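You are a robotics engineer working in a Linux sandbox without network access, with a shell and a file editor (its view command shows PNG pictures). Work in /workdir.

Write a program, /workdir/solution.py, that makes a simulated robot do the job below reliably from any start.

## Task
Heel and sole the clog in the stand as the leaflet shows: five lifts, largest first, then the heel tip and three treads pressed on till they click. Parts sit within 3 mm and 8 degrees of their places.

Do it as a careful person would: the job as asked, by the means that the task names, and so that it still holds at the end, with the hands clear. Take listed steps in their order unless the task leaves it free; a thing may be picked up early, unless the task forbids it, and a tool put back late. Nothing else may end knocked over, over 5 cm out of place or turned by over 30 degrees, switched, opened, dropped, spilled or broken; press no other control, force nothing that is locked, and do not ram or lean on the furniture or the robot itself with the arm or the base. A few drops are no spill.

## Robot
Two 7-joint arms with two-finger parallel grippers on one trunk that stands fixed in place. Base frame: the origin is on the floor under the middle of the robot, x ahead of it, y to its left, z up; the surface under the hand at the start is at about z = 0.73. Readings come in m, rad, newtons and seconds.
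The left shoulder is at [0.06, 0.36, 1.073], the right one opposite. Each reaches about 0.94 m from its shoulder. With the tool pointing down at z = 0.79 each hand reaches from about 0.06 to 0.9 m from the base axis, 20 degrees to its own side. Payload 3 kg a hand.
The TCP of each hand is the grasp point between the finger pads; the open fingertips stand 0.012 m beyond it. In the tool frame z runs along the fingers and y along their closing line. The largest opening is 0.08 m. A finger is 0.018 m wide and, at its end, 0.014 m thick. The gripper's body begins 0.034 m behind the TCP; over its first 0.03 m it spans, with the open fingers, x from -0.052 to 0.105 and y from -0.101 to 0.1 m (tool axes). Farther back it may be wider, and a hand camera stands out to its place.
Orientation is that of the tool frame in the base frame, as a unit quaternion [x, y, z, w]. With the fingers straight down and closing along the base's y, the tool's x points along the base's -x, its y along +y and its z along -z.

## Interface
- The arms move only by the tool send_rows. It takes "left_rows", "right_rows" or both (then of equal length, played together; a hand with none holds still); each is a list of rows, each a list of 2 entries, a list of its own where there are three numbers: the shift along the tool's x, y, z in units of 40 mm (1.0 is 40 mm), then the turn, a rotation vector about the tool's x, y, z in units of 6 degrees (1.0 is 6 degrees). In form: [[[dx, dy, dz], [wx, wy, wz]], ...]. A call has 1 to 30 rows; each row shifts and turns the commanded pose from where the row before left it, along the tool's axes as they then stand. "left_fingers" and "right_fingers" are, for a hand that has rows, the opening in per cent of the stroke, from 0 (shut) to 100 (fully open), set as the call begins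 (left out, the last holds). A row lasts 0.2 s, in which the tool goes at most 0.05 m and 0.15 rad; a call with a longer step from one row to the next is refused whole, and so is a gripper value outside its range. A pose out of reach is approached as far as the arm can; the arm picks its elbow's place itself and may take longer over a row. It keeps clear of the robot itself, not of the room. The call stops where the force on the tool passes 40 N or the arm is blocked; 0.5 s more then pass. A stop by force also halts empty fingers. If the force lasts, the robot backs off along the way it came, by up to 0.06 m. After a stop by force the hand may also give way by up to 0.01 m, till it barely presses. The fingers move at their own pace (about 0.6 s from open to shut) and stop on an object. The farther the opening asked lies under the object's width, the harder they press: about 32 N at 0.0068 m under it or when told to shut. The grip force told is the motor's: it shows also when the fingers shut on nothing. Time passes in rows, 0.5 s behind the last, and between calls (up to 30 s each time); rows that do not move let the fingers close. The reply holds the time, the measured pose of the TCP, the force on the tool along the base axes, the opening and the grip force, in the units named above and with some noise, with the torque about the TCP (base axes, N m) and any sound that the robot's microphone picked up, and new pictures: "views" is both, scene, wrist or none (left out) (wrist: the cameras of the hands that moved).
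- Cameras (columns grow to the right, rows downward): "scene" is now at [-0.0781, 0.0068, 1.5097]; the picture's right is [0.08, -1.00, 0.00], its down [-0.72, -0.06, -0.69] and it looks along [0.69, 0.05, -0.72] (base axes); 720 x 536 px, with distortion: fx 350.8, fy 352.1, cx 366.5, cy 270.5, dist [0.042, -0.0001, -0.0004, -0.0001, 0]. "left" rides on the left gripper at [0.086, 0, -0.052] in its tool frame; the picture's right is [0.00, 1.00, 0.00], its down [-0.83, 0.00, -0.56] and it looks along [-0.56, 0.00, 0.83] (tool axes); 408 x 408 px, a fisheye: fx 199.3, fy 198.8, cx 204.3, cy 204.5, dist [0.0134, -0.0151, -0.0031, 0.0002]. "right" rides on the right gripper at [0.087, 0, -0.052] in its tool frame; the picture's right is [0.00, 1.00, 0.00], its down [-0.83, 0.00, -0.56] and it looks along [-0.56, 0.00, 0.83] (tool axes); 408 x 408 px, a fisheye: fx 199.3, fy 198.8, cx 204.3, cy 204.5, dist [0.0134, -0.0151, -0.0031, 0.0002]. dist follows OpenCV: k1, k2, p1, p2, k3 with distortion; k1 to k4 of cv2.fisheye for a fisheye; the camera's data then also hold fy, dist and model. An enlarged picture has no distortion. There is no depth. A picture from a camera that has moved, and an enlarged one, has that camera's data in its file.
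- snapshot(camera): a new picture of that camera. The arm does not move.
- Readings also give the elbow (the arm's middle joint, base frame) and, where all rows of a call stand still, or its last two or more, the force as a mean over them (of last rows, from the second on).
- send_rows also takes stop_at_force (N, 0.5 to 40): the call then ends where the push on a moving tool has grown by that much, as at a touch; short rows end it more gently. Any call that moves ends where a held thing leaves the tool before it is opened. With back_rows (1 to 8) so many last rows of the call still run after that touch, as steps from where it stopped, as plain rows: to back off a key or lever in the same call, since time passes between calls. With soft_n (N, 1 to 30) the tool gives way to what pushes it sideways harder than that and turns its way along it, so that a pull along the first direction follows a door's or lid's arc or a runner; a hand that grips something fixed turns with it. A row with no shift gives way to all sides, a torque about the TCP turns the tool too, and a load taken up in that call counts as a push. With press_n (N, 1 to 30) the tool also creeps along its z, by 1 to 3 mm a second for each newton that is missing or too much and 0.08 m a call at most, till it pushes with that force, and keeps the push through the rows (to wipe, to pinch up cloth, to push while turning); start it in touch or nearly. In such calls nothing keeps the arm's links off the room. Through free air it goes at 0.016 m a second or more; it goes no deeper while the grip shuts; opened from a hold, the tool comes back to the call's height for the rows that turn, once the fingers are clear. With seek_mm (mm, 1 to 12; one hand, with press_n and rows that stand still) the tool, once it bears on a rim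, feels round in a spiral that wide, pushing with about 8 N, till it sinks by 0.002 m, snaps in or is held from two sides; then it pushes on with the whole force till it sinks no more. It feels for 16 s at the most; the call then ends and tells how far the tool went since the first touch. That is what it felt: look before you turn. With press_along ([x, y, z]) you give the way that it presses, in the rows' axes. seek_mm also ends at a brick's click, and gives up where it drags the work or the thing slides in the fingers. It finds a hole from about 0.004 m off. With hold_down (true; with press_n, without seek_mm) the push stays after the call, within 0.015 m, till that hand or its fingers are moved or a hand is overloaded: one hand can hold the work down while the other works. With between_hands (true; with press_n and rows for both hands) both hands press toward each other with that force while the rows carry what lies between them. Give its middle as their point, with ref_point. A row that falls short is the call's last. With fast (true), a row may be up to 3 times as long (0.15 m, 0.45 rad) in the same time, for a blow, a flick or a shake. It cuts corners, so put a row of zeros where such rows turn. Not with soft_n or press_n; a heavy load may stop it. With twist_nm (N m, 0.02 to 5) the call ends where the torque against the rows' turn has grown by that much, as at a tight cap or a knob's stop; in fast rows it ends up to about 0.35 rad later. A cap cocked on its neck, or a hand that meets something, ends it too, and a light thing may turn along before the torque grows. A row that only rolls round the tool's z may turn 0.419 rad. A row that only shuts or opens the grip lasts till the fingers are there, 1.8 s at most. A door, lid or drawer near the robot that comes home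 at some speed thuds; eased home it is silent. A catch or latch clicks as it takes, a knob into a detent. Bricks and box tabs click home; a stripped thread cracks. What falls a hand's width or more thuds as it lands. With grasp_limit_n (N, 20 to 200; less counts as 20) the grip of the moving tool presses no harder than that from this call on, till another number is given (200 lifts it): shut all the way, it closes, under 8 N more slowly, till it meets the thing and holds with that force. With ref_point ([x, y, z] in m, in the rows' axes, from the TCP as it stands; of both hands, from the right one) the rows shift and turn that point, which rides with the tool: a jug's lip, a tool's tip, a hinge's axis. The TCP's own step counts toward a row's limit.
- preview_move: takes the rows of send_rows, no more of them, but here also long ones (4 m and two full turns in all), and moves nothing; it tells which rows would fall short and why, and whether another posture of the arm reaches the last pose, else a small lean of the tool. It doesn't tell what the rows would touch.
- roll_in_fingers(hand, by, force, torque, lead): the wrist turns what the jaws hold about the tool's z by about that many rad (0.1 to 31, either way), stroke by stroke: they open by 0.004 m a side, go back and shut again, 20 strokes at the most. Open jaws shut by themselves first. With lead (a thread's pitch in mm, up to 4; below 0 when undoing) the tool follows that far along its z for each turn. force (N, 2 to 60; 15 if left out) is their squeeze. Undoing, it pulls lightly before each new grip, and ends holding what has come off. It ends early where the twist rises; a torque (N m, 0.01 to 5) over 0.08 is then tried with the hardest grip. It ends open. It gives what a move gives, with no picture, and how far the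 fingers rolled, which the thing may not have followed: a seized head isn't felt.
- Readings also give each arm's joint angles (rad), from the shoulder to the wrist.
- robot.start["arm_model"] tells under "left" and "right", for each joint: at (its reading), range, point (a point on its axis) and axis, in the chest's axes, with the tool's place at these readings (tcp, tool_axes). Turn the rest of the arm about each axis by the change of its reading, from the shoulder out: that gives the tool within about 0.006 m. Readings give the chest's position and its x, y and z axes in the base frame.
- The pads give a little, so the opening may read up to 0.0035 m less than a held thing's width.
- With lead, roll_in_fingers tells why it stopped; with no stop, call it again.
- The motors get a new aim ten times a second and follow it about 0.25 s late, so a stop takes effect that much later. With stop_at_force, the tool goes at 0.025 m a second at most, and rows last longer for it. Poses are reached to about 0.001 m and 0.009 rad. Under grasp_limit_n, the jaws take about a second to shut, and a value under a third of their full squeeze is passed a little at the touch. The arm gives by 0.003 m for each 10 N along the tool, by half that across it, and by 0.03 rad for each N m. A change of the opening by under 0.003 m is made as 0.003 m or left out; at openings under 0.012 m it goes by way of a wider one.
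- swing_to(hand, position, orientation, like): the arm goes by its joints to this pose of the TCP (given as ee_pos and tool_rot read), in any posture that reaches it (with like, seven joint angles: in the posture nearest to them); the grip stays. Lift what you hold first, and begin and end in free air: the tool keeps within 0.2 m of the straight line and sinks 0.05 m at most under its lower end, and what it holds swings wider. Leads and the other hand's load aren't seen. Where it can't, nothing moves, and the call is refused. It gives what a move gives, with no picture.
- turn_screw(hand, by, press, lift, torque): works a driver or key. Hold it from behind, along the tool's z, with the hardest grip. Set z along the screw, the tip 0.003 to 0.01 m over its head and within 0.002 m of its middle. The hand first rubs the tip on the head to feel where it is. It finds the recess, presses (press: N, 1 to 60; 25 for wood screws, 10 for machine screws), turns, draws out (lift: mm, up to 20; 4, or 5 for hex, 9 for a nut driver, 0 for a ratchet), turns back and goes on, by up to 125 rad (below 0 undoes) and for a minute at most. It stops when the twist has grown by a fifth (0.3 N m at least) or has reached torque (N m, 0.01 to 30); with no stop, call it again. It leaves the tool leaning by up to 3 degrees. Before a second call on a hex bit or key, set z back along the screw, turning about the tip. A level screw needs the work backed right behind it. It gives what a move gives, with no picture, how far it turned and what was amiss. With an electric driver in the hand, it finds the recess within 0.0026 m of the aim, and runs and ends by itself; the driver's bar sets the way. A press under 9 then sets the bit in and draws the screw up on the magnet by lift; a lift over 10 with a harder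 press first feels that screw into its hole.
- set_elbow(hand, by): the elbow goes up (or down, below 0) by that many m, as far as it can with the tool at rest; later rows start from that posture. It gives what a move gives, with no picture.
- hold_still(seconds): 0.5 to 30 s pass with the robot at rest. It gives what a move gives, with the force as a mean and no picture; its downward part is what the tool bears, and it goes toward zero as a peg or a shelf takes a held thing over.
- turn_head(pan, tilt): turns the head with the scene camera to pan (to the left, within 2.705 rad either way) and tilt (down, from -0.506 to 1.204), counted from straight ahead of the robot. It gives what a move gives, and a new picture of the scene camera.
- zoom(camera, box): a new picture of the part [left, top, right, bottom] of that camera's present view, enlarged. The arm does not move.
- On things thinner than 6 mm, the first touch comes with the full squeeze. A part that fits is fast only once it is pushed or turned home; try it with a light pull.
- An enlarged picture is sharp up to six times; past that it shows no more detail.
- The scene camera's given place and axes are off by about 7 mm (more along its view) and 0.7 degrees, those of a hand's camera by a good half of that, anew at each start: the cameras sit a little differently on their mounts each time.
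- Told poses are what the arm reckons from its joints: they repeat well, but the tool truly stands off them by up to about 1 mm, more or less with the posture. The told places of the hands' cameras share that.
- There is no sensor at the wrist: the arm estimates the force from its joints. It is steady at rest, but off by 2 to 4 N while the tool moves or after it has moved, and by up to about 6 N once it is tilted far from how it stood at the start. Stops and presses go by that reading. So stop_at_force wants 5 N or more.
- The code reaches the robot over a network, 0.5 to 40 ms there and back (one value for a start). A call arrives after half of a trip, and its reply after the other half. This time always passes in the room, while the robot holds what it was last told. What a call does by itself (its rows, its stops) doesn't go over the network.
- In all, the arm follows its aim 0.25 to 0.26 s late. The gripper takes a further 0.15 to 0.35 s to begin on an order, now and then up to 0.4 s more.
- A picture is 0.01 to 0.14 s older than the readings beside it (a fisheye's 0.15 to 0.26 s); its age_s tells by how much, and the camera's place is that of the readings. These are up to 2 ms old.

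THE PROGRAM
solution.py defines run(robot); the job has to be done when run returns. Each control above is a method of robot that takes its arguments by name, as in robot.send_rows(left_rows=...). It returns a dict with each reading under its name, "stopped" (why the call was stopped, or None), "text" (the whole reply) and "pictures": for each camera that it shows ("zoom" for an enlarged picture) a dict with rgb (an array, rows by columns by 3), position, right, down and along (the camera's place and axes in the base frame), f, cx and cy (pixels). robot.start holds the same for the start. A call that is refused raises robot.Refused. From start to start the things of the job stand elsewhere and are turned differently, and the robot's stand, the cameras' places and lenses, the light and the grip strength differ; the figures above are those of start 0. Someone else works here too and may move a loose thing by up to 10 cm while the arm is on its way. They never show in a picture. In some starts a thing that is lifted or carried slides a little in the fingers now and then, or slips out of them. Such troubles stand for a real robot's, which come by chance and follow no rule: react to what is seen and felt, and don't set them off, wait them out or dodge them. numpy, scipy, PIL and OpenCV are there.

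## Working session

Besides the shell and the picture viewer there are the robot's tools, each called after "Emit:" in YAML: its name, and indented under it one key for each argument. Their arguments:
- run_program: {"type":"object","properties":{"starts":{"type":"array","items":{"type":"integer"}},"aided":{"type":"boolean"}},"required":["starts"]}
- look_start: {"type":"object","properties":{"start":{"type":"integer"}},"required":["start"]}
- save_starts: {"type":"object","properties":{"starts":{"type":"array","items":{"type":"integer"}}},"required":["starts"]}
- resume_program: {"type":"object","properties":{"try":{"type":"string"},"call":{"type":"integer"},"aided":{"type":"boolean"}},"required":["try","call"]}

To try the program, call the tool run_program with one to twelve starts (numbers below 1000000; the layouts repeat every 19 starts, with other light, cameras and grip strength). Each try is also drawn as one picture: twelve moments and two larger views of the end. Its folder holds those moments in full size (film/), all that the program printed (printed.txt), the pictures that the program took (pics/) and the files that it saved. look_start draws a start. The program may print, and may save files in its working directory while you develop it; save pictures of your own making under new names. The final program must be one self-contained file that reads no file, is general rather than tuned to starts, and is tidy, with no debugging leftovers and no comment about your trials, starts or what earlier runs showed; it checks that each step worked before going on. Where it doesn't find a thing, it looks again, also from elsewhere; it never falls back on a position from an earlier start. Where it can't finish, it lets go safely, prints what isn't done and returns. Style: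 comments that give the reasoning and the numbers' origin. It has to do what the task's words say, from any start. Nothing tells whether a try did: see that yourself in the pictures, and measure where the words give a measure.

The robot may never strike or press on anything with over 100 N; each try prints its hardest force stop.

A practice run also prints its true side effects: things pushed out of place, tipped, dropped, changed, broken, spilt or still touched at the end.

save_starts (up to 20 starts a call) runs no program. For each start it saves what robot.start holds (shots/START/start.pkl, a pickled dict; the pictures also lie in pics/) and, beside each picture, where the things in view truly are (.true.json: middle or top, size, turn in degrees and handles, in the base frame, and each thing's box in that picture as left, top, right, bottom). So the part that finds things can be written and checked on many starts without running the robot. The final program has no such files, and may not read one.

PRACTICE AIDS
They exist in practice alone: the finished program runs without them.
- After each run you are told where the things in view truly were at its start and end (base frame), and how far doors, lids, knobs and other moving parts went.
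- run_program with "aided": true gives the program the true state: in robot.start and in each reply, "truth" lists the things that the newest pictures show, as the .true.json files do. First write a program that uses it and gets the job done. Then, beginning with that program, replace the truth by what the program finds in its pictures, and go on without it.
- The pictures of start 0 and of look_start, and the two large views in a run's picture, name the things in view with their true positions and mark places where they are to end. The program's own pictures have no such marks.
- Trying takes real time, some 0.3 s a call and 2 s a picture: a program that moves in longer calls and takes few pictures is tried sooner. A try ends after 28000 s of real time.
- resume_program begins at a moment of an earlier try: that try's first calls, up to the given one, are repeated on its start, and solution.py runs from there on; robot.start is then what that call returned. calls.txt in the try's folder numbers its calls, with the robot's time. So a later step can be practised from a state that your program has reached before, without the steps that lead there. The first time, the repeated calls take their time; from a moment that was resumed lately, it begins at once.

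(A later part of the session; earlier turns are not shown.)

```bash
cd /workdir && cat src/e_bench.py
```

```text
# ---------------------------------------------------------------------------------------------
# The bench: where the mat, the clog and the parts are, and how high everything stands
# ---------------------------------------------------------------------------------------------

CELL = 2.5
GRID_X, GRID_Y = np.arange(150, 1150, CELL), np.arange(-850, 850, CELL)
GRID = plane_grid(np.eye(4), GRID_X, GRID_Y, TABLE_Z + MAT_THICK / 2)
GRID_SHAPE = (len(GRID_X), len(GRID_Y))

LIKELY, SEEN = 0.3, 0.5             # scores of a fit; the grain of wood or a shadow gets about 0.2
LYING = (10, 10, 1.0, 1, 1, 10)     # how far a part may lie off a guess: x, y, z and three turns


def disc(radius):
    return cv2.getStructuringElement(cv2.MORPH_ELLIPSE, (2 * int(round(radius / CELL)) + 1,) * 2)


def cells_of(points):
    cells = np.round((points - GRID[0])[:, :2] / CELL).astype(int)
    return np.clip(cells, 0, np.subtract(GRID_SHAPE, 1))


def heights_of(solids):
    """The top of the highest of some (solid, pose) over each cell of the grid; 0 where none is."""
    heights = np.zeros(GRID_SHAPE, np.float32)
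    for solid, where in solids:
        cells = cells_of(apply(where, solid.corners))
        window = tuple(slice(low, high + 1) for low, high in zip(cells.min(axis=0), cells.max(axis=0)))
        places = GRID.reshape(*GRID_SHAPE, 3)[window]
        tops = solid.top(where, places.reshape(-1, 3)[:, :2]).reshape(places.shape[:2])
        heights[window] = np.maximum(heights[window], tops)
    return heights


def on_grid(view):
    """A view's colours where it would see the bare bench."""
    return sample(view.lab, view.project(GRID).reshape(*GRID_SHAPE, 2))


def find_mat(view):
    """Roughly, the rectangle that is most teal inside and least around; None if there is none."""
    lab = on_grid(view)
    teal = (lab[..., 1] < -2.0) & (lab[..., 2] < 8) & view.sees(GRID).reshape(GRID_SHAPE)
    inner = tuple((2 * MAT.half[::-1] / CELL).astype(int))
    outer = tuple(((2 * MAT.half[::-1] + 80) / CELL).astype(int))
    best = (0.25, None)
    for yaw in range(-90, 90, 3):
        turn = cv2.getRotationMatrix2D((len(GRID_Y) / 2, len(GRID_X) / 2), -yaw, 1)
        turned = cv2.warpAffine(teal.astype(np.float32), turn, GRID_SHAPE[::-1])
        within, around = (cv2.boxFilter(turned, -1, size, normalize=False, borderType=cv2.BORDER_CONSTANT)
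                          for size in (inner, outer))
        _, score, _, cell = cv2.minMaxLoc((1.5 * within - 0.5 * around) / np.prod(inner))
        if score > best[0]:
            column, row = cv2.invertAffineTransform(turn) @ [*cell, 1]
            best = (score, pose(GRID_X[0] + row * CELL, GRID_Y[0] + column * CELL, TABLE_Z + MAT_THICK, yaw=yaw))
    return best[1]


class Relief:
    """How high things stand all over the bench, to keep the hand off them."""

    def __init__(self, heights):
        self.heights = heights
        self.grown = {margin: cv2.dilate(heights, disc(margin)) for margin in (2.5, 5.0, 10.0)}

    def clash(self, tool, opening, roomy=False):
        """How far the hand would have to rise from this pose to be clear."""
        def depth(points, margin):
            points = apply(tool, points)
            return np.max(self.grown[margin][tuple(cells_of(points).T)] - points[:, 2])

        finger = FINGER_POINTS + [0, opening / 2, 0]
        return max(0.0, depth(np.r_[finger, finger * [1, -1, 1]], 5.0 if roomy else 2.5) + 1.0,
                   depth(HAND_POINTS, 10.0 if roomy else 5.0) + 3.0)


class Bench:
    """All that is known of the bench."""

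    def __init__(self):
        self.mat = self.clog = self.sample = None
        self.mounted = []
        self.spots = []                         # where something lies: {part: (pose, score)} each
        self.bare = np.zeros(GRID_SHAPE, bool)  # cells seen to bear nothing, or only a part
        self.pale = np.zeros(GRID_SHAPE, int)   # views that show a cell pale, less those that show it bare

    @property
    def unmounted(self):
        return [part for part in PARTS if part not in self.mounted]

    @property
    def loose(self):
        """The likeliest way to share the spots among the parts: {part: pose}."""
        parts = self.unmounted
        scores = np.array([[spot.get(part, (None, 0.0))[1] for part in parts] for spot in self.spots])
        pairs = zip(*linear_sum_assignment(scores.reshape(len(self.spots), len(parts)), maximize=True))
        return {parts[column]: self.spots[row][parts[column]][0] for row, column in pairs
                if scores[row, column] > LIKELY}

    def ground(self, points):
        return self.mat[2, 3] - MAT_THICK * (MAT.beyond(self.mat, points) > 0)

    def rest(self, part, where, nudge=0.0):
        """How a part lies at this place and heading: flat, or from the mat's edge to the table.

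        It rests on the facet, under its weight, of the hull of the ground below its rim. With
        nudge, its weight is taken to act that much nearer to the low side."""
        flat = pose(*where[:2, 3], yaw=yaw_of(where))
        rim, weight = apply(flat, part.rim), apply(flat, part.centroid)
        rim[:, 2] = self.ground(rim)
        weight[:2] += nudge * unit(np.sum((rim - weight)[:, :2] * (rim[:, 2:].mean() - rim[:, 2:]), axis=0))
        planes = ConvexHull(np.r_[rim, [weight]]).equations
        planes = planes[planes[:, 2] > 0.5]
        plane = planes[np.argmin(-(planes @ [*weight[:2], 0, 1]) / planes[:, 2])]
        height = -(plane @ [*where[:2, 3], 0, 1]) / plane[2]
        return pose(*where[:2, 3], height, *np.degrees(np.cross(UP, plane[:3]))) @ pose(yaw=yaw_of(where))

    def stacked(self):
        """The mounted parts, as blockers."""
        return [(part.solid, self.clog @ part.seat, 1.0) for part in self.mounted]

    def blockers(self):
        """Both clogs with all that is on them."""
        return [(solid, self.clog, 1.5) for solid in CLOG.body + CLOG.stand] + self.stacked() \
            + [(solid, self.sample, 1.5) for solid in SAMPLE.body if self.sample is not None]

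    # -- finding things ------------------------------------------------------------------------

    def chart(self, overviews, views):
        """Find the mat's edges, the finished clog, the bare ground and the parts."""
        rough = find_mat(overviews[0])
        rough = at_height(self.mat if rough is None else rough, self.clog[2, 3])
        self.mat, _ = fit(MAT, rough, views, (20, 20, 0.05, 0.02, 0.02, 5), self.blockers(), (25, 12, 6, 3, 2))
        self.find_sample(overviews, views)
        self.spots = []
        for view in views:
            self.note_bare(view)
        self.find_parts(views, self.mat[:3, 3], np.inf)

    def guesses(self, shape, views):
        """Likely poses of a clog on the mat, best first: lying along it, then turned any way."""
        along = [yaw_of(self.mat) + side + off for side in (90, -90) for off in range(-9, 10, 3)]
        for yaws in (along, range(0, 360, 3)):
            hits = [search(view, [shape], pose(*tile), 30, yaws, 3.0)[0]
                    for tile in plane_grid(self.mat, np.arange(-120, 121, 60), np.arange(-300, 301, 60))
                    for view in views if view.sees(tile[None])[0]]
            yield [where for _, _, where in sorted(hits, key=lambda hit: -hit[0])]

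    def find_clog(self, arm, views):
        """Find the clog in the first of an arm's views, and calibrate its camera on all of them."""
        uncalibrated = arm.mount
        for guesses in self.guesses(CLOG, views[:1]):
            for guess in guesses[:5]:
                self.clog, score = calibrate(arm, views, guess, ())
                if score > 0.62:
                    return True
                arm.mount = uncalibrated
        return False

    def find_sample(self, overviews, views):
        """Find the finished clog. If that fails, it remains as ground that was never seen bare."""
        self.sample = None
        for guesses in self.guesses(SAMPLE, overviews):
            guesses = [guess for guess in guesses if apart(guess, self.clog)[0] > 90][:20]
            fits = [fit(SAMPLE, guess, self.best_views(views, guess[:3, 3] + 50 * UP, 5),
                        (10, 10, 0.3, 0.2, 0.2, 5), self.blockers(), (6, 4, 2.5)) for guess in guesses]
            where, score = max(fits, key=lambda result: result[1])
            if score > 0.55:
                self.sample = where
                return

    def best_views(self, views, place, count):
        """The views that show a place largest, most from above and least hidden."""
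        ring = circle(place + 5 * UP, 35, np.arange(0, 360, 30))[0]
        blockers = self.blockers()
        worth = [view.sees(ring, blockers).mean() ** 2 * view.scale(place) * unit(view.eye - place)[2] ** 2
                 for view in views]
        return [views[index] for index in np.argsort(worth)[::-1][:count] if worth[index] > 0.08]

    def match(self, part, views, near, radius):
        """The best fit of a part lying within radius of a pose: (pose, score)."""
        blockers = self.blockers()
        hits = search(views[0], [part], near, radius, range(0, 360, 10), 1.5, blockers)
        # A tread looks much the same either way round, and a part that is about to tip over the
        # mat's edge may lie flat or not.
        turned = next(hit for hit in hits if apart(hit[2], hits[0][2])[1] > 150)
        guesses = []
        for (score, _, where), nudge in itertools.product((hits[0], turned), (-4, 4)):
            sight = views[0].eye - where[:3, 3]
            rise = self.rest(part, where, nudge)[2, 3] - where[2, 3]
            guess = self.rest(part, pose(*sight * rise / sight[2]) @ where, nudge)
            if score > hits[0][0] - 0.15 and all(apart(guess, other)[1] > 2 for other in guesses):
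                guesses.append(guess)
        return max((fit_part(part, guess, views, LYING, blockers) for guess in guesses), key=lambda result: result[1])

    def identify(self, views, near, radius):
        return {part: self.match(part, views, near, radius) for part in self.unmounted}

    def find_parts(self, views, centre, radius):
        """Search the bench within radius of centre, and note the spots where a part may lie."""
        blockers, leaflet = self.blockers(), self.leaflet()
        frames = [pose(*place[:2], self.ground(place[None])[0]) for place in
                  plane_grid(self.mat, np.arange(-330, 271, 60), np.arange(-540, 541, 60))]
        # Parts that hang over the mat's edge slope by 7 to 23 degrees.
        frames += [self.mat @ pose(*place, *14 * along) for place, along in zip(MAT.rim[::7], MAT.tangents[::7])]
        hits = []
        for frame in frames:
            if np.linalg.norm(frame[:2, 3] - centre[:2]) < radius:
                for view in self.best_views(views, frame[:3, 3], 2):
                    found = search(view, self.unmounted, frame, 30, range(0, 360, 15), 2.0, blockers)
                    hits += [(score * contrast(part, where, [view], blockers), where)
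                             for score, part, where in found[:12]
                             if score > 0.4 and not leaflet[tuple(cells_of(where[None, :3, 3])[0])]]
        places = []
        for _, where in sorted(hits, key=lambda hit: -hit[0]):
            if len(places) < len(self.unmounted) + 5 and all(apart(where, other)[0] > 25 for other in places):
                places.append(where)
        for where in places:
            if best := self.best_views(views, where[:3, 3], 3):
                self.forget(where)
                self.spots.append(self.identify(best, where, 12))

    def forget(self, where):
        """Strike out what was thought to lie at this place."""
        self.spots = [spot for spot in self.spots
                      if apart(max(spot.values(), key=lambda entry: entry[1])[0], where)[0] > 22]

    def confirm(self, part, where):
        """Note a part that has been seen from close by. This outweighs every guess."""
        self.forget(where)
        self.spots = [spot for spot in self.spots if set(spot) != {part}] + [{part: (where, 3.0)}]
        self.bare |= cv2.dilate(heights_of([(part.solid, where)]), disc(8)) > 0

    # -- what stands in the hand's way ---------------------------------------------------------

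    def note_bare(self, view):
        """Note where a view shows the colour of the mat or the table that belongs there."""
        lab = on_grid(view).reshape(-1, 3)
        hue = lab[:, 1:] / (lab[:, :1] + 16)                # the same in light and shade
        beyond, seen = MAT.beyond(self.mat, GRID), view.sees(GRID)
        seen[seen] = ~hidden(view.eye, GRID[seen], view.blockers + self.blockers())
        in_front = GRID[:, 0] < self.mat[0, 3]
        samples = [hue[seen & (beyond < -5)], hue[seen & in_front & (beyond > 5) & (beyond < 150)]]
        if min(map(len, samples)) < 500:
            return
        mat, table = (np.median(colours, axis=0) for colours in samples)
        odd = np.linalg.norm(hue - np.where(beyond[:, None] < 0, mat, table), axis=1) / np.linalg.norm(mat - table)
        bare = seen & (odd < 0.45)
        # The brown pictures on the leaflet are islands.
        patches = cv2.connectedComponents(bare.reshape(GRID_SHAPE).astype(np.uint8))[1]
        bare = np.isin(patches, np.unique(patches.ravel()[bare & (in_front | (beyond < 12))]))
        self.bare |= bare
        self.pale += (seen & ~in_front & (beyond > 5) & (np.linalg.norm(hue, axis=1) < 0.2)).reshape(GRID_SHAPE)
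        self.pale -= bare

    def leaflet(self):
        """The cells from the foot of the leaflet on: the only pale, wide thing behind the mat."""
        pale = cv2.morphologyEx((self.pale > 0).astype(np.uint8), cv2.MORPH_OPEN, np.ones((2, 40)))
        return np.maximum.accumulate(pale, axis=0) > 0

    def relief(self, without=None):
        loose = self.loose
        fixed = [blocker[:2] for blocker in self.blockers()] + [(solid, self.clog) for solid in CLOG.pins]
        known = heights_of(fixed + [(part.solid, where) for part, where in loose.items()])
        unknown = ~self.bare & (cv2.dilate(known, disc(8)) == 0)
        unknown = cv2.morphologyEx(unknown.astype(np.uint8), cv2.MORPH_OPEN, disc(5)) > 0
        # The leaflet leans back at 63 degrees and is 265 mm high; nothing else reaches 90 mm.
        leaflet = self.leaflet()
        heights = self.ground(GRID).reshape(GRID_SHAPE) + np.where(
            leaflet, np.minimum(2.0 * CELL * leaflet.cumsum(axis=0) + 10, 275), 90 * unknown)
        if without in loose:
            known = heights_of(fixed + [(part.solid, where) for part, where in loose.items() if part is not without])
        return Relief(np.maximum(heights, known).astype(np.float32))

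    def free_places(self):
        """Level places with room for the fingers and the hand all round, nearest to the clog first."""
        def room(blocked):
            return CELL * cv2.distanceTransform((~blocked).astype(np.uint8), cv2.DIST_L2, 5)

        raised = self.relief().heights - self.ground(GRID).reshape(GRID_SHAPE)
        mat_edge = abs(MAT.beyond(self.mat, GRID)).reshape(GRID_SHAPE) < CELL
        free = (room((raised > 1) | mat_edge) > 62) & (room(raised > 30) > 125)
        places = GRID.reshape(*GRID_SHAPE, 3)[::8, ::8][free[::8, ::8]]
        places[:, 2] = self.ground(places)
        return places[np.argsort(np.linalg.norm(places - self.clog[:3, 3], axis=1))]
```

```bash
cd /workdir && cat src/f_job.py
```

```text
# ---------------------------------------------------------------------------------------------
# The job
# ---------------------------------------------------------------------------------------------

TRAVEL_Z = TABLE_Z + 160            # a carried part then clears the finished heel by 40 mm
TIP_GAP = 2.0                       # the fingertips stay this far above a part's underside
RELEASE = 8.0                       # the fingers open by this much to let go
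EMPTY = 15.0                        # jaws that shut to less hold nothing: no part is under 26 mm
HELD = (3, 3, 2, 4, 4, 6)           # how far a held part may be off a guess: x, y, z and three turns


def raised(matrix, by):
    return pose(z=by) @ matrix


def grips(part):
    """Ways to take a part: (cost, the tool's pose in the part's frame, the width gripped).

    Square grips come first. Where there is no room for one, any heading and some lean will do
    to bring the part into the open."""
    ways = [(x, yaw, 4 * index // 2) for index, (x, yaw) in enumerate(part.grips)]
    ways += [(part.centroid[0], yaw, 15 + abs((yaw + 45) % 90 - 45) / 3) for yaw in range(0, 360, 10)]
    for x, yaw, cost in ways:
        rim = apply(inverse(hand_down(x, 0, 0, yaw)), part.rim)
        between = rim[abs(rim[:, 0]) < 11, 1]
        for lean in (0, 10, -10, 20, 30, 40):
            lowest = FINGER_TIP * np.cos(np.radians(lean)) + 9 * np.sin(np.radians(abs(lean)))
            grip = hand_down(x, 0, lowest + TIP_GAP, yaw, lean) @ pose(y=(between.min() + between.max()) / 2)
            yield cost + 0.6 * abs(lean), grip, np.ptp(between)


def beside(tool):
    """The pose from which the camera sees, past the held part, the posts that it is to go on."""
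    return at_height(pose(*-45 * unit(tool[:3, 0] * [1, 1, 0])) @ tool, TRAVEL_Z)


class Cobbler:
    """Works through the job with one arm at a time."""

    def __init__(self, robot):
        self.robot = robot
        self.arms = [Arm(robot, "left"), Arm(robot, "right")]
        self.arm = self.arms[0]                 # the one at work; the other is parked
        self.bench = Bench()
        self.grip = None                        # the tool's pose in the frame of the part it holds

    # -- getting about -------------------------------------------------------------------------

    def go(self, *poses):
        if not self.arm.move(*poses):
            raise Trouble(self.arm.reading["stopped"])

    def rise(self):
        if self.arm.aim[2, 3] < TRAVEL_Z - 2:
            self.go(at_height(self.arm.aim, TRAVEL_Z))

    def travel(self, goal):
        """Rise and cross over to a pose, drawing back from the leaflet if the hand must turn near it."""
        self.rise()
        arm, relief = self.arm, self.bench.clog is not None and self.bench.relief()
        for back in (pose(x=-distance) for distance in (0, 80, 160)):
            route = [back @ arm.aim] + arm.turning_path(back @ arm.aim, back @ goal) + [goal]
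            if not relief or all(relief.clash(tool, STROKE) == 0 for tool in route[1:-2]):
                break
        self.go(*route)

    def park(self):
        """Draw the hand back in front of its shoulder, out of the other's way and of the head's view."""
        self.travel(hand_down(380, 480 * self.arm.outward, TABLE_Z + 270, 180))

    def use(self, arm):
        if arm is not self.arm:
            self.park()
            self.arm = arm

    def overlook(self, place, z=TRAVEL_Z, heading=None):
        """Bring a hand camera as nearly over a place as can be."""
        relief, options = self.bench.relief(), []
        for arm, yaw, back, lean in itertools.product(self.arms, range(0, 360, 30), (80, 40, 0), (0, 20)):
            tool = hand_down(*place[:2], z, yaw) @ pose(x=-back, about_y=lean)
            turn = arm.twist(tool) - arm.twist(arm.aim) if heading is None else 5 * wrap(yaw - heading)
            cost = abs(turn) / 10 - back / 2 + lean + arm.stretch(tool) / 8 + 15 * (arm is not self.arm)
            if arm.reaches(tool):
                options.append((cost, arm, tool))
        for _, arm, tool in sorted(options, key=lambda option: option[0]):
            if relief.clash(tool, STROKE, roomy=True) == 0:
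                self.use(arm)
                return self.travel(tool)
        raise Trouble("no hand gets over that place")

    # -- looking -------------------------------------------------------------------------------

    def find_mat(self):
        for pan, tilt in ((0.0, 0.8), (0.5, 0.8), (-0.5, 0.8), (0.0, 0.5), (0.0, 1.1)):
            mat = find_mat(View(self.robot.turn_head(pan=pan, tilt=tilt)["pictures"]["scene"]))
            if mat is not None:
                return mat
        raise Trouble("the mat is not to be seen")

    def tour(self, arm, shift):
        """Views of an arm's half of the mat: an overview, two from the front, two from behind the clog."""
        self.use(arm)
        views = []
        for x, y, z, yaw in ((-60, 60, 1040, 180), (-150, 130, 950, 180), (-150, 360, 950, 180),
                             (-10, 360, 950, 0), (-10, 110, 950, 0)):
            tool = self.bench.mat @ hand_down(x + shift, arm.outward * (y + shift), z - self.bench.mat[2, 3], yaw)
            while arm.stretch(tool) > 695:
                tool = pose(*5 * unit((arm.shoulder - tool[:3, 3]) * [1, 1, 0])) @ tool
            if arm.reaches(tool):
                self.travel(tool)
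                views.append(arm.look())
        find_pads(arm, views)
        return views

    def survey(self, shift=0.0):
        """Calibrate both hand cameras and find everything afresh."""
        bench = self.bench
        if bench.mat is None:
            bench.mat = self.find_mat()
        right, left = (self.tour(arm, shift) for arm in self.arms[::-1])
        if bench.clog is None:
            if not (bench.find_clog(self.arms[0], left) or bench.find_clog(self.arms[1], right)):
                bench.mat = bench.clog = None
                raise Trouble("the clog is not to be seen")
        for arm, views in ((self.arms[1], right), (self.arms[0], left)):
            bench.clog, _ = calibrate(arm, views, bench.clog, bench.stacked())
        bench.chart(left[:1] + right[:1], left + right)

    def look_round(self, place):
        """Look at the bench round a place from three sides."""
        views = []
        for heading in (180, 300, 60):
            self.overlook(place, TRAVEL_Z + 70, heading)
            views.append(self.arm.look())
            self.bench.note_bare(views[-1])
        self.bench.find_parts(views, place, 190)

    def inspect(self, part):
        """Make sure from close by which part lies where this one is thought to, and how."""
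        bench = self.bench
        near = bench.loose[part]
        self.overlook(near[:3, 3])
        view = self.arm.look_at(apply(near, box((-38, 38), (-38, 38), (5,))), 0)
        fits = bench.identify([view], near, 12)
        found = max(fits, key=lambda candidate: fits[candidate][1])
        DBG('inspect',part.name,{p.name:round(f[1],2) for p,f in fits.items() if f[1]>.25},fits[found][0],view,found)
        if fits[found][1] < SEEN:
            bench.forget(near)
            self.look_round(near[:3, 3])
            raise Trouble("it is no longer where it was seen")
        bench.confirm(found, fits[found][0])
        if found is not part:
            raise Trouble(f"what was taken for it is the {found.name}")

    def find_posts(self, part):
        """Measure anew where the clog is, as this arm sees it in this posture, round a part's posts."""
        bench, arm = self.bench, self.arm
        window = box(part.seat[0, 3] + np.array([-32, 32]), (-36, 36), (part.seat[2, 3], PIN_TOP))
        view = arm.look_at(apply(bench.clog, window), 0)
        blockers = bench.stacked() + [(part.solid, view.tool @ inverse(self.grip), 2.0)]
        clog, score = fit(CLOG, bench.clog, [view], (2, 2, 0.4, 0.1, 0.1, 0.5), blockers)
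        DBG('posts',part.name,(difference(bench.clog,clog).round(2),round(score,2)),clog,view,CLOG)
        if score < SEEN:
            raise Trouble("the clog is not where it was")
        bench.clog = clog

    def measure_grip(self, part):
        """See how the part really sits in the fingers."""
        arm = self.arm
        if arm.opening < EMPTY:
            raise Trouble("it is not in the fingers")
        view = arm.look_at(apply(arm.tool @ inverse(self.grip), part.solid.corners), 7)
        guess = view.tool @ inverse(self.grip)
        best = fit_part(part, guess, [view], HELD)
        # It may have turned as the jaws shut, slid, or swung about their closing line.
        for swing in (0, 12, -12, 25, -25, 40, -40):
            frame = view.tool @ pose(z=6, about_y=swing) @ pose(z=-6) @ inverse(self.grip)
            hit = search(view, [part], frame, 10, range(-48, 49, 3), 1.0)[0][2]
            best = max(best, fit_part(part, hit, [view], HELD), key=lambda result: result[1])
            if best[1] > 0.65:
                break
        DBG('grip',part.name,(difference(guess,best[0]).round(2),round(best[1],2),round(arm.opening,1)),best[0],view,part)
        if best[1] < 0.4:
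            raise Trouble("it is not clear how it sits in the fingers")
        self.grip = inverse(best[0]) @ view.tool

    # -- picking up and setting down -----------------------------------------------------------

    def seating(self, arm, part, grip, width, relief):
        """The tool's pose for letting go of a part on the clog; None if this grip won't do."""
        tool = self.bench.clog @ part.seat @ grip
        if tilt_of(tool) > 14 or not (arm.reaches(tool) and arm.reaches(beside(tool))):
            return None
        # The palm meets the pins before the first lifts are down. They slide the rest of the way.
        rise = relief.clash(tool, width + RELEASE)
        return raised(tool, rise) if rise <= (PIN_TOP - THICK - part.seat[2, 3] if part.holes else 1.0) else None

    def plans(self, part):
        """The grasps that have room, best first: (arm, grip, opening)."""
        where, relief, options = self.bench.loose[part], self.bench.relief(without=part), []
        for (cost, grip, width), roomy in itertools.product(grips(part), (True, False)):
            tool, opening = where @ grip, min(STROKE, width + (11 if roomy else 7))
            arms = [arm for arm in self.arms if arm.reaches(tool) and arm.reaches(at_height(tool, TRAVEL_Z))]
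            # Half the part's thickness must stay between the pads.
            if arms and (rise := relief.clash(tool, opening, roomy)) <= THICK / 2 - TIP_GAP:
                grip = inverse(where) @ raised(tool, rise)
                for arm in arms:
                    direct = cost < 15 and self.seating(arm, part, grip, width, relief) is not None
                    options.append((cost + 3 * rise + 12 * (not roomy) + 30 * (not direct) + 3 * (arm is not self.arm)
                                    + max(0, arm.stretch(tool) - 670) / 4, arm, grip, opening))
        return [option[1:] for option in sorted(options, key=lambda option: option[0])]

    def pick(self, part):
        bench = self.bench
        self.inspect(part)
        where = bench.loose[part]
        for arm, grip, opening in self.plans(part)[:20]:
            if arm.previews_well(at_height(where @ grip, TRAVEL_Z), where @ grip):
                break
        else:
            self.look_round(where[:3, 3])
            raise Trouble("there is no room for the hand round it")
        DBG('plan',part.name,(arm.side,'yaw',round(yaw_of(grip)),'tilt',round(tilt_of(grip)),round(opening),grip[:3,3].round(1)))
        self.use(arm)
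        arm.grip(opening)
        self.travel(at_height(where @ grip, TRAVEL_Z))
        if not arm.feel(raised(where @ grip, 22), 5.0):
            raise Trouble("the hand met something on its way down")
        # A last look, for someone may have moved it meanwhile.
        view = arm.look_at(apply(where, part.solid.corners))
        seen, score = fit_part(part, where, [view], (3, 3, 0.7, 1.5, 1.5, 5), bench.blockers())
        DBG('last',part.name,(difference(where,seen).round(2),round(score,2)),seen,view,part)
        if score < 0.4 or apart(where, seen)[0] > 5:
            raise Trouble("it has moved")
        tool = pose(*(seen - where)[:3, 3]) @ where @ pose(yaw=difference(where, seen)[5]) @ grip
        if not (arm.feel(raised(tool, 14), 4.0) and arm.feel(tool, 2.0)) and arm.tool[2, 3] > tool[2, 3] + 3:
            raise Trouble("the fingers met something beside it")
        arm.grip(0)
        if arm.opening < EMPTY:
            raise Trouble("the fingers shut on nothing")
        self.grip = inverse(seen) @ arm.tool
        bench.forget(where)
        self.go(raised(arm.aim, 20))
        self.rise()
        self.measure_grip(part)

    def let_go(self):
        self.arm.grip(self.arm.opening + RELEASE + 2)
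        self.grip = None
        self.rise()

    def set_down(self, part):
        """Lay the held part flat in an open place, where it can be taken with a square grip."""
        arm, relief = self.arm, self.bench.relief()
        heading = yaw_of(arm.tool @ inverse(self.grip))
        for place, turn in itertools.product(self.bench.free_places(), (0, 45, -45, 90, -90)):
            where = pose(*place, yaw=heading + turn)
            tool = where @ self.grip
            if arm.reaches(tool) and (rise := relief.clash(tool, arm.opening + RELEASE)) < 15:
                break
        else:
            raise Trouble("there is no free place to lay it")
        DBG('setdown',part.name,(place,turn,rise))
        self.travel(at_height(tool, TRAVEL_Z))
        if arm.feel(raised(tool, rise + 12), 5.0):
            arm.feel(raised(tool, rise), 1.5)
        if arm.opening < EMPTY:
            raise Trouble("it is not in the fingers")
        self.bench.confirm(part, where)
        self.let_go()

    # -- mounting ------------------------------------------------------------------------------

    def mount(self, part):
        """Put the held part on its posts and let go. False if its grip does not allow that."""
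        arm, bench, relief = self.arm, self.bench, self.bench.relief()
        over = (PIN_TOP if part in HEEL_PARTS else STUD_TOP) - part.seat[2, 3]

        def lifted(by):
            return raised(bench.clog @ part.seat @ self.grip, by)

        def goal():
            return self.seating(arm, part, self.grip, arm.opening, relief)

        if goal() is None:
            return False
        self.travel(beside(lifted(0)))
        self.measure_grip(part)
        self.find_posts(part)
        if goal() is None:
            return False
        self.go(at_height(lifted(0), TRAVEL_Z), lifted(over + 8))
        self.measure_grip(part)
        if goal() is None:
            return False
        self.go(lifted(over + 2.5))
        arm.settle(lifted(over + 2.5))
        arm.clicked = False
        if part.holes:
            end = goal()
            arm.feel(lifted(over - 6), 1.2) and arm.feel(raised(end, 0.5), 3.0)
        else:
            arm.feel(lifted(-1), 1.0)
            DBG('touch',part.name,(difference(lifted(0),arm.tool).round(2),arm.clicked))
            for force in (18, 28):
                if not arm.clicked:
                    arm.press(force)
        DBG('down',part.name,(difference(lifted(0),arm.tool).round(2),arm.clicked,arm.reading[arm.side+'_ft_force']))
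        if arm.tool[2, 3] > lifted(over - 3)[2, 3] and not arm.clicked:
            raise Trouble("it sits on top of its posts")
        self.let_go()
        return True

    def check_seat(self, part):
        """How far the part is from its place on the clog, as a look from the side shows."""
        seat = self.bench.clog @ part.seat
        view = self.arm.look_at(apply(seat, part.solid.corners), 12)
        fits = [fit_part(part, raised(seat, z), [view], (0.7, 0.7, 3, 2, 2, 3)) for z in (0, 4, 8)]
        where, score = max(fits, key=lambda result: result[1])
        DBG('seat',part.name,(difference(seat,where).round(2),[round(f[1],2) for f in fits]),where,view,part)

    def recover(self):
        """After a mishap: keep what is still held, or else open the hand, and get clear."""
        if self.grip is None or self.arm.opening < EMPTY:
            self.grip = None
            self.arm.grip(max(self.arm.opening, 30))
        self.rise()

    def fit_on(self, part):
        for attempt in range(10):
            try:
                if self.grip is None:
                    if part not in self.bench.loose:
                        self.survey(attempt % 3 * 15)
                    if part not in self.bench.loose:
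                        raise Trouble("it is not to be seen")
                    self.pick(part)
                if self.mount(part):
                    self.check_seat(part)
                    self.bench.mounted.append(part)
                    return
                self.set_down(part)
            except Trouble as trouble:
                print(f"{part.name}: {trouble}")
                self.recover()
        raise Trouble(f"the {part.name} could not be put on")


def run(robot):
    cobbler = Cobbler(robot)
    try:
        cobbler.park()
        cobbler.arm = cobbler.arms[1]
        cobbler.park()
        for part in PARTS:
            cobbler.fit_on(part)
        cobbler.park()
    except Trouble as trouble:
        print("Not done:", trouble)
```

```bash
cd /workdir && cat dev/build.sh dev/rec.py dev/lib.py dev/t6.py dev/mont.py
```

```text
#!/bin/bash
# usage: dev/build.sh [final | extra files...]
cd /workdir
if [ "$1" = final ]; then cat src/*.py > solution.py; else cat src/*.py "$@" dev/rec.py > solution.py; fi
python3 -m py_compile solution.py && wc -l solution.py


# ---- development wrapper: records every call --------------------------------------------------
import pickle as _pickle, cv2 as _cv2
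class _Rec:
    def __init__(s, robot):
        s._r = robot; s.Refused = robot.Refused; s._f = open('rec.pkl', 'wb'); s.start = robot.start; s.n = 0
        s._put('start', {}, robot.start)
    def _put(s, name, kw, rep):
        rep = dict(rep)
        if rep.get('pictures'):
            rep['pictures'] = {k: dict(p, rgb=_cv2.imencode('.png', p['rgb'], [_cv2.IMWRITE_PNG_COMPRESSION, 1])[1]) for k, p in rep['pictures'].items()}
        _pickle.dump((name, kw, rep), s._f); s._f.flush()
    def __getattr__(s, name):
        def call(**kw):
            rep = getattr(s._r, name)(**kw); s._put(name, kw, rep); s.n += 1
            if rep.get('stopped') or rep.get('heard'): print('   [%d] %s: stopped=%s heard=%s' % (s.n, name, (rep.get('stopped') or '')[:110], rep.get('heard')))
            return rep
        return call
_run = run
def run(robot):
    global REC
    REC = _Rec(robot)
    _run(REC)

def DBG(tag,name,info,where=None,view=None,shape=None):
    np.set_printoptions(precision=2,suppress=True,linewidth=200)
    print('[%d] %s %s %s'%(REC.n,tag,name,str(info).replace('array','').replace('np.float64','')))
    if view is not None:
        im=np.ascontiguousarray(view.lens['rgb'][:,:,::-1]); pts=apply(where,shape.contour(apply(inverse(where),view.eye))[0])
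        for u,v in view.project(pts[view.sees(pts,())]): cv2.circle(im,(int(round(u*16)),int(round(v*16))),14,(255,0,255),-1,cv2.LINE_AA,4)
        cv2.imwrite('d%03d_%s.jpg'%(REC.n,tag),im)
import glob, pickle, json, time, sys
import numpy as np, cv2
np.set_printoptions(precision=2, suppress=True, linewidth=170)
exec(compile(''.join(open(f).read() for f in sorted(glob.glob('/workdir/src/*.py'))), 'src', 'exec'))
def DBG(*a): pass
def load(run):
    f=open(f'/workdir/runs/{run}/rec.pkl','rb'); out=[]
    while True:
        try: n,kw,rep=pickle.load(f)
        except EOFError: break
        for p in (rep.get('pictures') or {}).values(): p['rgb']=cv2.imdecode(p['rgb'],1)
        out.append((n,kw,rep))
    return out
class FakeRobot:
    def __init__(s,start): s.start=start
def replay(run):
    """returns arms, list of (index, view), truth"""
    calls=load(run); r=FakeRobot(calls[0][2]); arms={s:Arm(r,s) for s in('left','right')}; views=[]
    for i,(n,kw,rep) in enumerate(calls):
        if 'left_ee_pos' in rep:
            for a in arms.values(): a.reading=rep
        for k,p in (rep.get('pictures') or {}).items():
            cam=kw.get('camera',k)
            v=View(p,arms.get(cam)); v.i=i; v.kind=k; v.cam=cam; views.append(v)
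    return arms,views,calls
NAMES={'largest heel lift':'largest lift','large heel lift':'large lift','medium heel lift':'medium lift','small heel lift':'small lift','smallest heel lift':'smallest lift','black heel tip':'heel tip'}
def truth(start): return json.load(open('/workdir/dev/truth.json'))[str(start%19)]
def true_clog(T):
    for k,dx,dy in (('unfinished wooden clog',0,0),('iron shoe stand',0,0),('teal work mat',55,0),('finished wooden clog',127,-225)):
        if k in T: t=T[k]; c=t['centre']; return pose(1000*c[0]-dx,1000*c[1]-dy,736,yaw=t['yaw'])
def true_part(T,p):
    t=T[p.name]; c=1000*np.array(t['centre']); return pose(c[0],c[1],c[2]-5,yaw=t['yaw'])@pose(*-p.middle)
def draw(view,items,scale=2,crop=None):
    im=np.ascontiguousarray(view.lens['rgb'][:,:,::-1]); im=cv2.resize(im,None,fx=scale,fy=scale,interpolation=cv2.INTER_CUBIC)
    for it in items:
        if len(it)==3:
            shape,where,col=it
            pts,_=shape.contour(apply(inverse(where),view.eye)); pts=apply(where,pts)
        else: pts,col=it
        ok=view.sees(pts,())
        for u,v in (view.project(pts[ok])+0.5)*scale-0.5: cv2.circle(im,(int(round(u*16)),int(round(v*16))),12,col,-1,cv2.LINE_AA,4)
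    return im
def sheet(ims,cols,size,out='/workdir/pics/m.png'):
    rows=(len(ims)+cols-1)//cols; W=np.zeros((rows*size,cols*size,3),np.uint8)
    for i,im in enumerate(ims):
        s=size/max(im.shape[:2]); im=cv2.resize(im,None,fx=s,fy=s,interpolation=cv2.INTER_AREA)[:size,:size]
        W[i//cols*size:i//cols*size+im.shape[0],i%cols*size:i%cols*size+im.shape[1]]=im
    cv2.imwrite(out,W)
def calibrated(s):
    arms,views,calls=replay(f'010_start{s}'); T=truth(s); c=true_clog(T); clogs={}
    for side,a in arms.items():
        vs=[v for v in views[3:] if v.cam==side]; wide=[v for v in vs if v.kind!='zoom']
        find_pads(a,wide)
        clogs[side],ag=calibrate(a,wide,c,())
    return arms,views[3:],clogs,T
def surveyed(s,parts=True):
    arms,views,calls=replay(f'010_start{s}'); T=truth(s)
    b=Bench(); b.mat=find_mat(views[0])
    wide={k:[v for v in views[3:] if v.kind!='zoom' and v.cam==k] for k in arms}
    for k,a in arms.items(): find_pads(a,wide[k])
    b.find_clog(arms['left'],wide['left']); calibrate(arms['right'],wide['right'],b.clog,())
    allv=wide['left']+wide['right']
    b.mat,ag=fit(MAT,at_height(find_mat(allv[0]),b.clog[2,3]),allv,(20,20,.05,.02,.02,5),b.blockers(),(25,12,6,3,2))
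    b.find_sample([wide['left'][0],wide['right'][0]],allv)
    for v in allv: b.note_bare(v)
    if parts: b.find_parts(allv,b.mat[:3,3],1000)
    else: b.spots=[{p:(b.rest(p,true_part(T,p)),.8)} for p in PARTS]
    return arms,allv,b,T
def relief_image(r):
    return cv2.applyColorMap(np.clip((r.grown[2.5]-725)*2,0,255).astype(np.uint8),cv2.COLORMAP_JET)[::-1,::-1]
import sys; sys.path.insert(0,'/workdir/dev')
from lib import *
def synthetic(s):
    st=pickle.load(open(f'/workdir/shots/{s}/start.pkl','rb')); T=truth(s); c=true_clog(T)
    k=Cobbler(FakeRobot(st)); b=k.bench; b.clog=c; b.mat=pose(*c[:3,3])@pose(55); b.sample=pose(127,-225)@c
    loc=(GRID-c[:3,3]).reshape(*GRID_SHAPE,3)
    b.bare=~((loc[...,1]>385)&(loc[...,0]>70)&(loc[...,0]<290))&(loc[...,0]>-350)
    l=T.get('clog leaflet'); lp=pose(*1000*np.array(l['centre']),yaw=l['yaw']) if l else pose(300,0)@c
    q=apply(inverse(lp),GRID).reshape(*GRID_SHAPE,3); b.pale=((abs(q[...,0])<215)&(q[...,1]>-96)).astype(int)
    b.spots=[{p:(b.rest(p,true_part(T,p)),.8)} for p in PARTS]
    return k,T
if __name__=='__main__':
  for s in range(19):
    k,T=synthetic(s); b=k.bench; out=[]; t=time.time()
    for p in PARTS:
        pl=k.plans(p); w=b.loose[p]
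        if not pl: out.append('NONE(%s %s)'%(p.name,np.round(w[:2,3]-b.clog[:2,3])))
        else:
            a,g,o=pl[0]; k.arm=a; d=k.seating(a,p,g,o-11,b.relief(without=p)) is not None
            out.append('%s%d/%d%s'%(a.side[0],yaw_of(g)%360+.5,tilt_of(g)+.5,'' if d else '*(%d)'%len(pl)))
        b.bare|=cv2.dilate(heights_of([(p.solid,w)]),disc(8))>0; b.forget(w); b.mounted.append(p)
    print(s,' '.join(out),'%.1fs'%(time.time()-t))
import sys,glob
from PIL import Image, ImageDraw
def mont(files,out,cols=4,size=408):
    ims=[Image.open(f).convert('RGB') for f in files]
    rows=(len(ims)+cols-1)//cols
    W=Image.new('RGB',(cols*size,rows*size))
    for i,(im,f) in enumerate(zip(ims,files)):
        s=size/max(im.size); im=im.resize((int(im.size[0]*s),int(im.size[1]*s)),Image.LANCZOS)
        ImageDraw.Draw(im).text((2,2),f.split('/')[-1][:-4],fill=(255,255,0))
        W.paste(im,((i%cols)*size,(i//cols)*size))
    W.save(out)
if __name__=='__main__':
    mont(sys.argv[3:],'/workdir/pics/m.png',int(sys.argv[1]),int(sys.argv[2]))
```

```bash
cd /workdir && python3 dev/t6.py && dev/build.sh && ls shots/0 shots/0/pics
```

```text
0 l180/0 l90/0 l180/0 l180/10 l90/40*(14) l180/0 NONE(toe plate [  32. -188.]) l90/10 r0/10 1.1s
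1 r90/0 l210/30*(12) l270/10 r90/20*(18) l180/0 NONE(heel tip [117. -49.]) r10/0 r90/0 r360/0 1.0s
2 l180/0 l90/0 l180/0 r0/10 r360/0 NONE(heel tip [155. -59.]) r90/0 r90/0 r0/0 1.2s
3 l90/0 l300/10 l180/0 NONE(small lift [108. -39.]) l180/0 l270/20*(27) r270/0 r90/0 r360/0 1.0s
4 l90/0 l90/0 l180/0 l0/0*(135) l270/10 r230/10 r90/0 r90/0 r180/0*(372) 1.3s
5 l90/10 l0/0*(219) l180/0 l270/0 l0/10*(18) r360/10 r90/0 r90/0 NONE(front tread [  39. -200.]) 1.1s
6 l90/0 l180/0 l180/0 l90/30*(29) l180/0 l180/30*(14) r270/0 r90/0 r270/0*(144) 1.1s
7 l90/10 l270/10 l270/10 NONE(small lift [103.  98.]) l0/10*(84) NONE(heel tip [163.  10.]) r90/0 r270/0 r360/10 0.9s
8 l180/0 l180/10 l180/0 l190/40*(3) l270/20*(82) l180/10 r270/0 r0/0 r0/0 1.2s
9 l180/0 l180/0 r0/0 l180/0 l110/0 l90/10 l90/0 l190/30*(13) r0/0 1.3s
10 l180/0 l360/0*(186) l180/0 l360/0*(85) l180/0 l110/0 r90/0 r180/0*(136) NONE(front tread [  35. -188.]) 1.2s
11 l180/10 l90/0 l210/30*(12) NONE(small lift [120. -46.]) l90/0 l180/10 l90/0 r10/0 r0/0 1.0s
12 l270/10 l180/0 l180/0 l270/0 l180/0 NONE(heel tip [120. -65.]) r90/0 r270/0 r0/0 1.2s
13 l180/10 l180/10 l180/0 NONE(small lift [90. -8.]) l180/10 NONE(heel tip [101. -70.]) r90/0 r90/10 r0/0 1.2s
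14 l180/0 l0/10*(60) l180/0 l180/10 l180/0 l0/20*(73) NONE(toe plate [  23. -194.]) r270/0 r270/0*(158) 1.3s
15 l180/0 l90/0 l180/0 r360/0 l0/30*(43) r180/10*(5) r0/10 r90/0 r0/0 1.3s
16 l90/0 l180/0 l90/0 l270/10 l360/10*(29) r20/10 r90/0 r90/0 r360/0 1.2s
17 l270/0 l180/0 l180/10 l170/0 l180/10 NONE(heel tip [120. -64.]) NONE(toe plate [  48. -175.]) l90/0 r260/0*(43) 1.2s
18 l180/0 l270/0 l180/0 r270/10 NONE(smallest lift [196. 237.]) r140/10*(1) r90/0 r90/0 r360/0 1.2s
1487 solution.py
shots/0:
pics
start.pkl

shots/0/pics:
000_left.json
000_left.png
000_left.true.json
000_right.json
000_right.png
000_right.true.json
000_scene.json
000_scene.png
000_scene.true.json
```

View /workdir/start0/pics/000_scene.png

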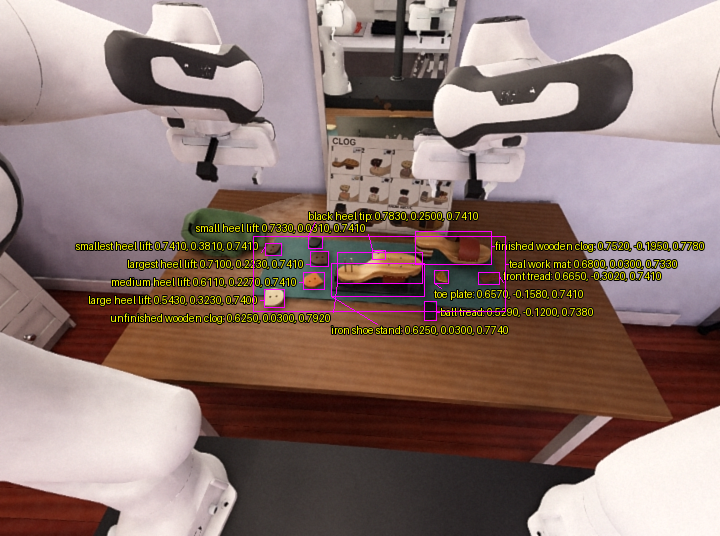

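Emit:
run_program:
  starts: [9]
  aided: true

```text
start 9: the program ran to its end; ended at 705 s after 284 calls; force stops 0; side effects: none; picture: runs/013_start9/film.png
truly, at the start (base frame, m): largest heel lift middle [0.66, 0.223, 0.741], turned -82.0 degrees; large heel lift middle [0.578, 0.35, 0.741], turned 49.0 degrees; medium heel lift middle [0.487, 0.23, 0.739], turned 130.0 degrees; small heel lift middle [0.724, 0.147, 0.741], turned 1.0 degrees; smallest heel lift middle [0.698, 0.345, 0.741], turned 127.0 degrees; black heel tip middle [0.666, 0.056, 0.741], turned -59.0 degrees; ball tread middle [0.569, -0.158, 0.741], turned -145.0 degrees; front tread middle [0.496, -0.34, 0.739], turned 115.0 degrees; toe plate middle [0.437, -0.259, 0.735], turned 51.0 degrees; unfinished wooden clog middle [0.575, 0.03, 0.792], turned -90.0 degrees; finished wooden clog middle [0.702, -0.195, 0.778], turned -90.0 degrees; iron shoe stand middle [0.575, 0.03, 0.774], turned -90.0 degrees; teal work mat middle [0.63, 0.03, 0.733], turned -90.0 degrees
truly, at the end (base frame, m): largest heel lift middle [0.575, 0.119, 0.781], turned -90.0 degrees; large heel lift middle [0.574, 0.118, 0.791], turned -90.0 degrees; medium heel lift middle [0.574, 0.117, 0.801], turned -90.0 degrees; small heel lift middle [0.574, 0.116, 0.811], turned -90.0 degrees; smallest heel lift middle [0.574, 0.115, 0.821], turned -90.0 degrees; black heel tip middle [0.534, 0.059, 0.751], turned -90.0 degrees; ball tread middle [0.569, -0.158, 0.741], turned -145.0 degrees; front tread middle [0.496, -0.34, 0.739], turned 115.0 degrees; toe plate middle [0.437, -0.259, 0.735], turned 51.0 degrees; finished wooden clog middle [0.702, -0.195, 0.778], turned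 -90.0 degrees; green shorts middle [0.746, 0.562, 0.763], its own corners (two of the hem, then the upper outer ends) [[0.701, 0.573, 0.731], [0.709, 0.444, 0.731], [0.814, 0.444, 0.736], [0.839, 0.593, 0.732]], the middle of its top edge [0.766, 0.487, 0.731], 18% lying open; clog leaflet middle [0.876, 0.018, 0.863], turned -91.0 degrees
0.26]), [0.91, 0.91, 0.03])
[165] inspect heel tip {'heel tip': 0.99}
[166] plan heel tip ('left', 'yaw', 80, 'tilt', 0, 54, ([ 4.5,  0.1, 14. ]))
[170] last heel tip (([-0.1 ,  0.65, -0.17, -0.25,  0.19, -0.14]), 0.88)
[176] grip heel tip (([ 0.08, -3.28, -2.08, -2.73,  0.1 , -0.61]), 0.77, 43.8)
[178] grip heel tip (([  0.14,  -3.53,  -0.08,  -0.11,   0.7 , -11.72]), 0.63, 42.3)
[179] posts heel tip (([ 0.1 , -0.53,  0.08,  0.01,  0.02, -0.1 ]), 0.76)
[181] grip heel tip (([ -1.39,   9.32,  -1.76, -13.36,  -0.07,   1.09]), 0.69, 43.8)
[181] setdown heel tip (([410.  ,  50.  , 731.03]), 0, 0.0)
   [186] send_rows: stopped=stopped in row 10 (left hand): the force on the tool changed by as much as was asked; the commanded pose now l heard=None
[190] inspect heel tip {'heel tip': 1.0, 'toe plate': 0.25}
[191] plan heel tip ('left', 'yaw', 180, 'tilt', 0, 49, ([ 8.,  0., 14.]))
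[195] last heel tip (([-0.2 ,  1.41, -0.07, -0.02, -0.32, -0.07]), 1.0)
[201] grip heel tip (([ 3.19,  0.98, -2.06,  0.95, -2.64,  1.14]), 1.0, 35.4)
   [202] send_rows: stopped=stopped in row 6 (left hand): the held thing left the tool; the commanded pose is now the measured one heard=thud
heel tip: stopped in row 6 (left hand): the held thing left the tool; the commanded pose is now the measured one
[206] inspect heel tip {'heel tip': 0.42, 'toe plate': 0.28, 'ball tread': 0.44, 'front tread': 0.48}
heel tip: it is no longer where it was seen
[216] inspect heel tip {'heel tip': 0.44, 'toe plate': 0.3, 'ball tread': 0.43, 'front tread': 0.43}
heel tip: it is no longer where it was seen
[226] inspect heel tip {'heel tip': 0.45, 'toe plate': 0.31, 'ball tread': 0.45, 'front tread': 0.49}
heel tip: it is no longer where it was seen
[236] inspect heel tip {'heel tip': 0.45, 'toe plate': 0.3, 'ball tread': 0.44, 'front tread': 0.48}
heel tip: it is no longer where it was seen
[246] inspect heel tip {'heel tip': 0.46, 'toe plate': 0.31, 'ball tread': 0.46, 'front tread': 0.49}
heel tip: it is no longer where it was seen
[256] inspect heel tip {'heel tip': 0.45, 'toe plate': 0.32, 'ball tread': 0.46, 'front tread': 0.49}
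heel tip: it is no longer where it was seen
[266] inspect heel tip {'heel tip': 0.44, 'toe plate': 0.3, 'ball tread': 0.42, 'front tread': 0.41}
heel tip: it is no longer where it was seen
[276] inspect heel tip {'heel tip': 0.45, 'toe plate': 0.3, 'ball tread': 0.44, 'front tread': 0.48}
heel tip: it is no longer where it was seen
Not done: the heel tip could not be put on
```

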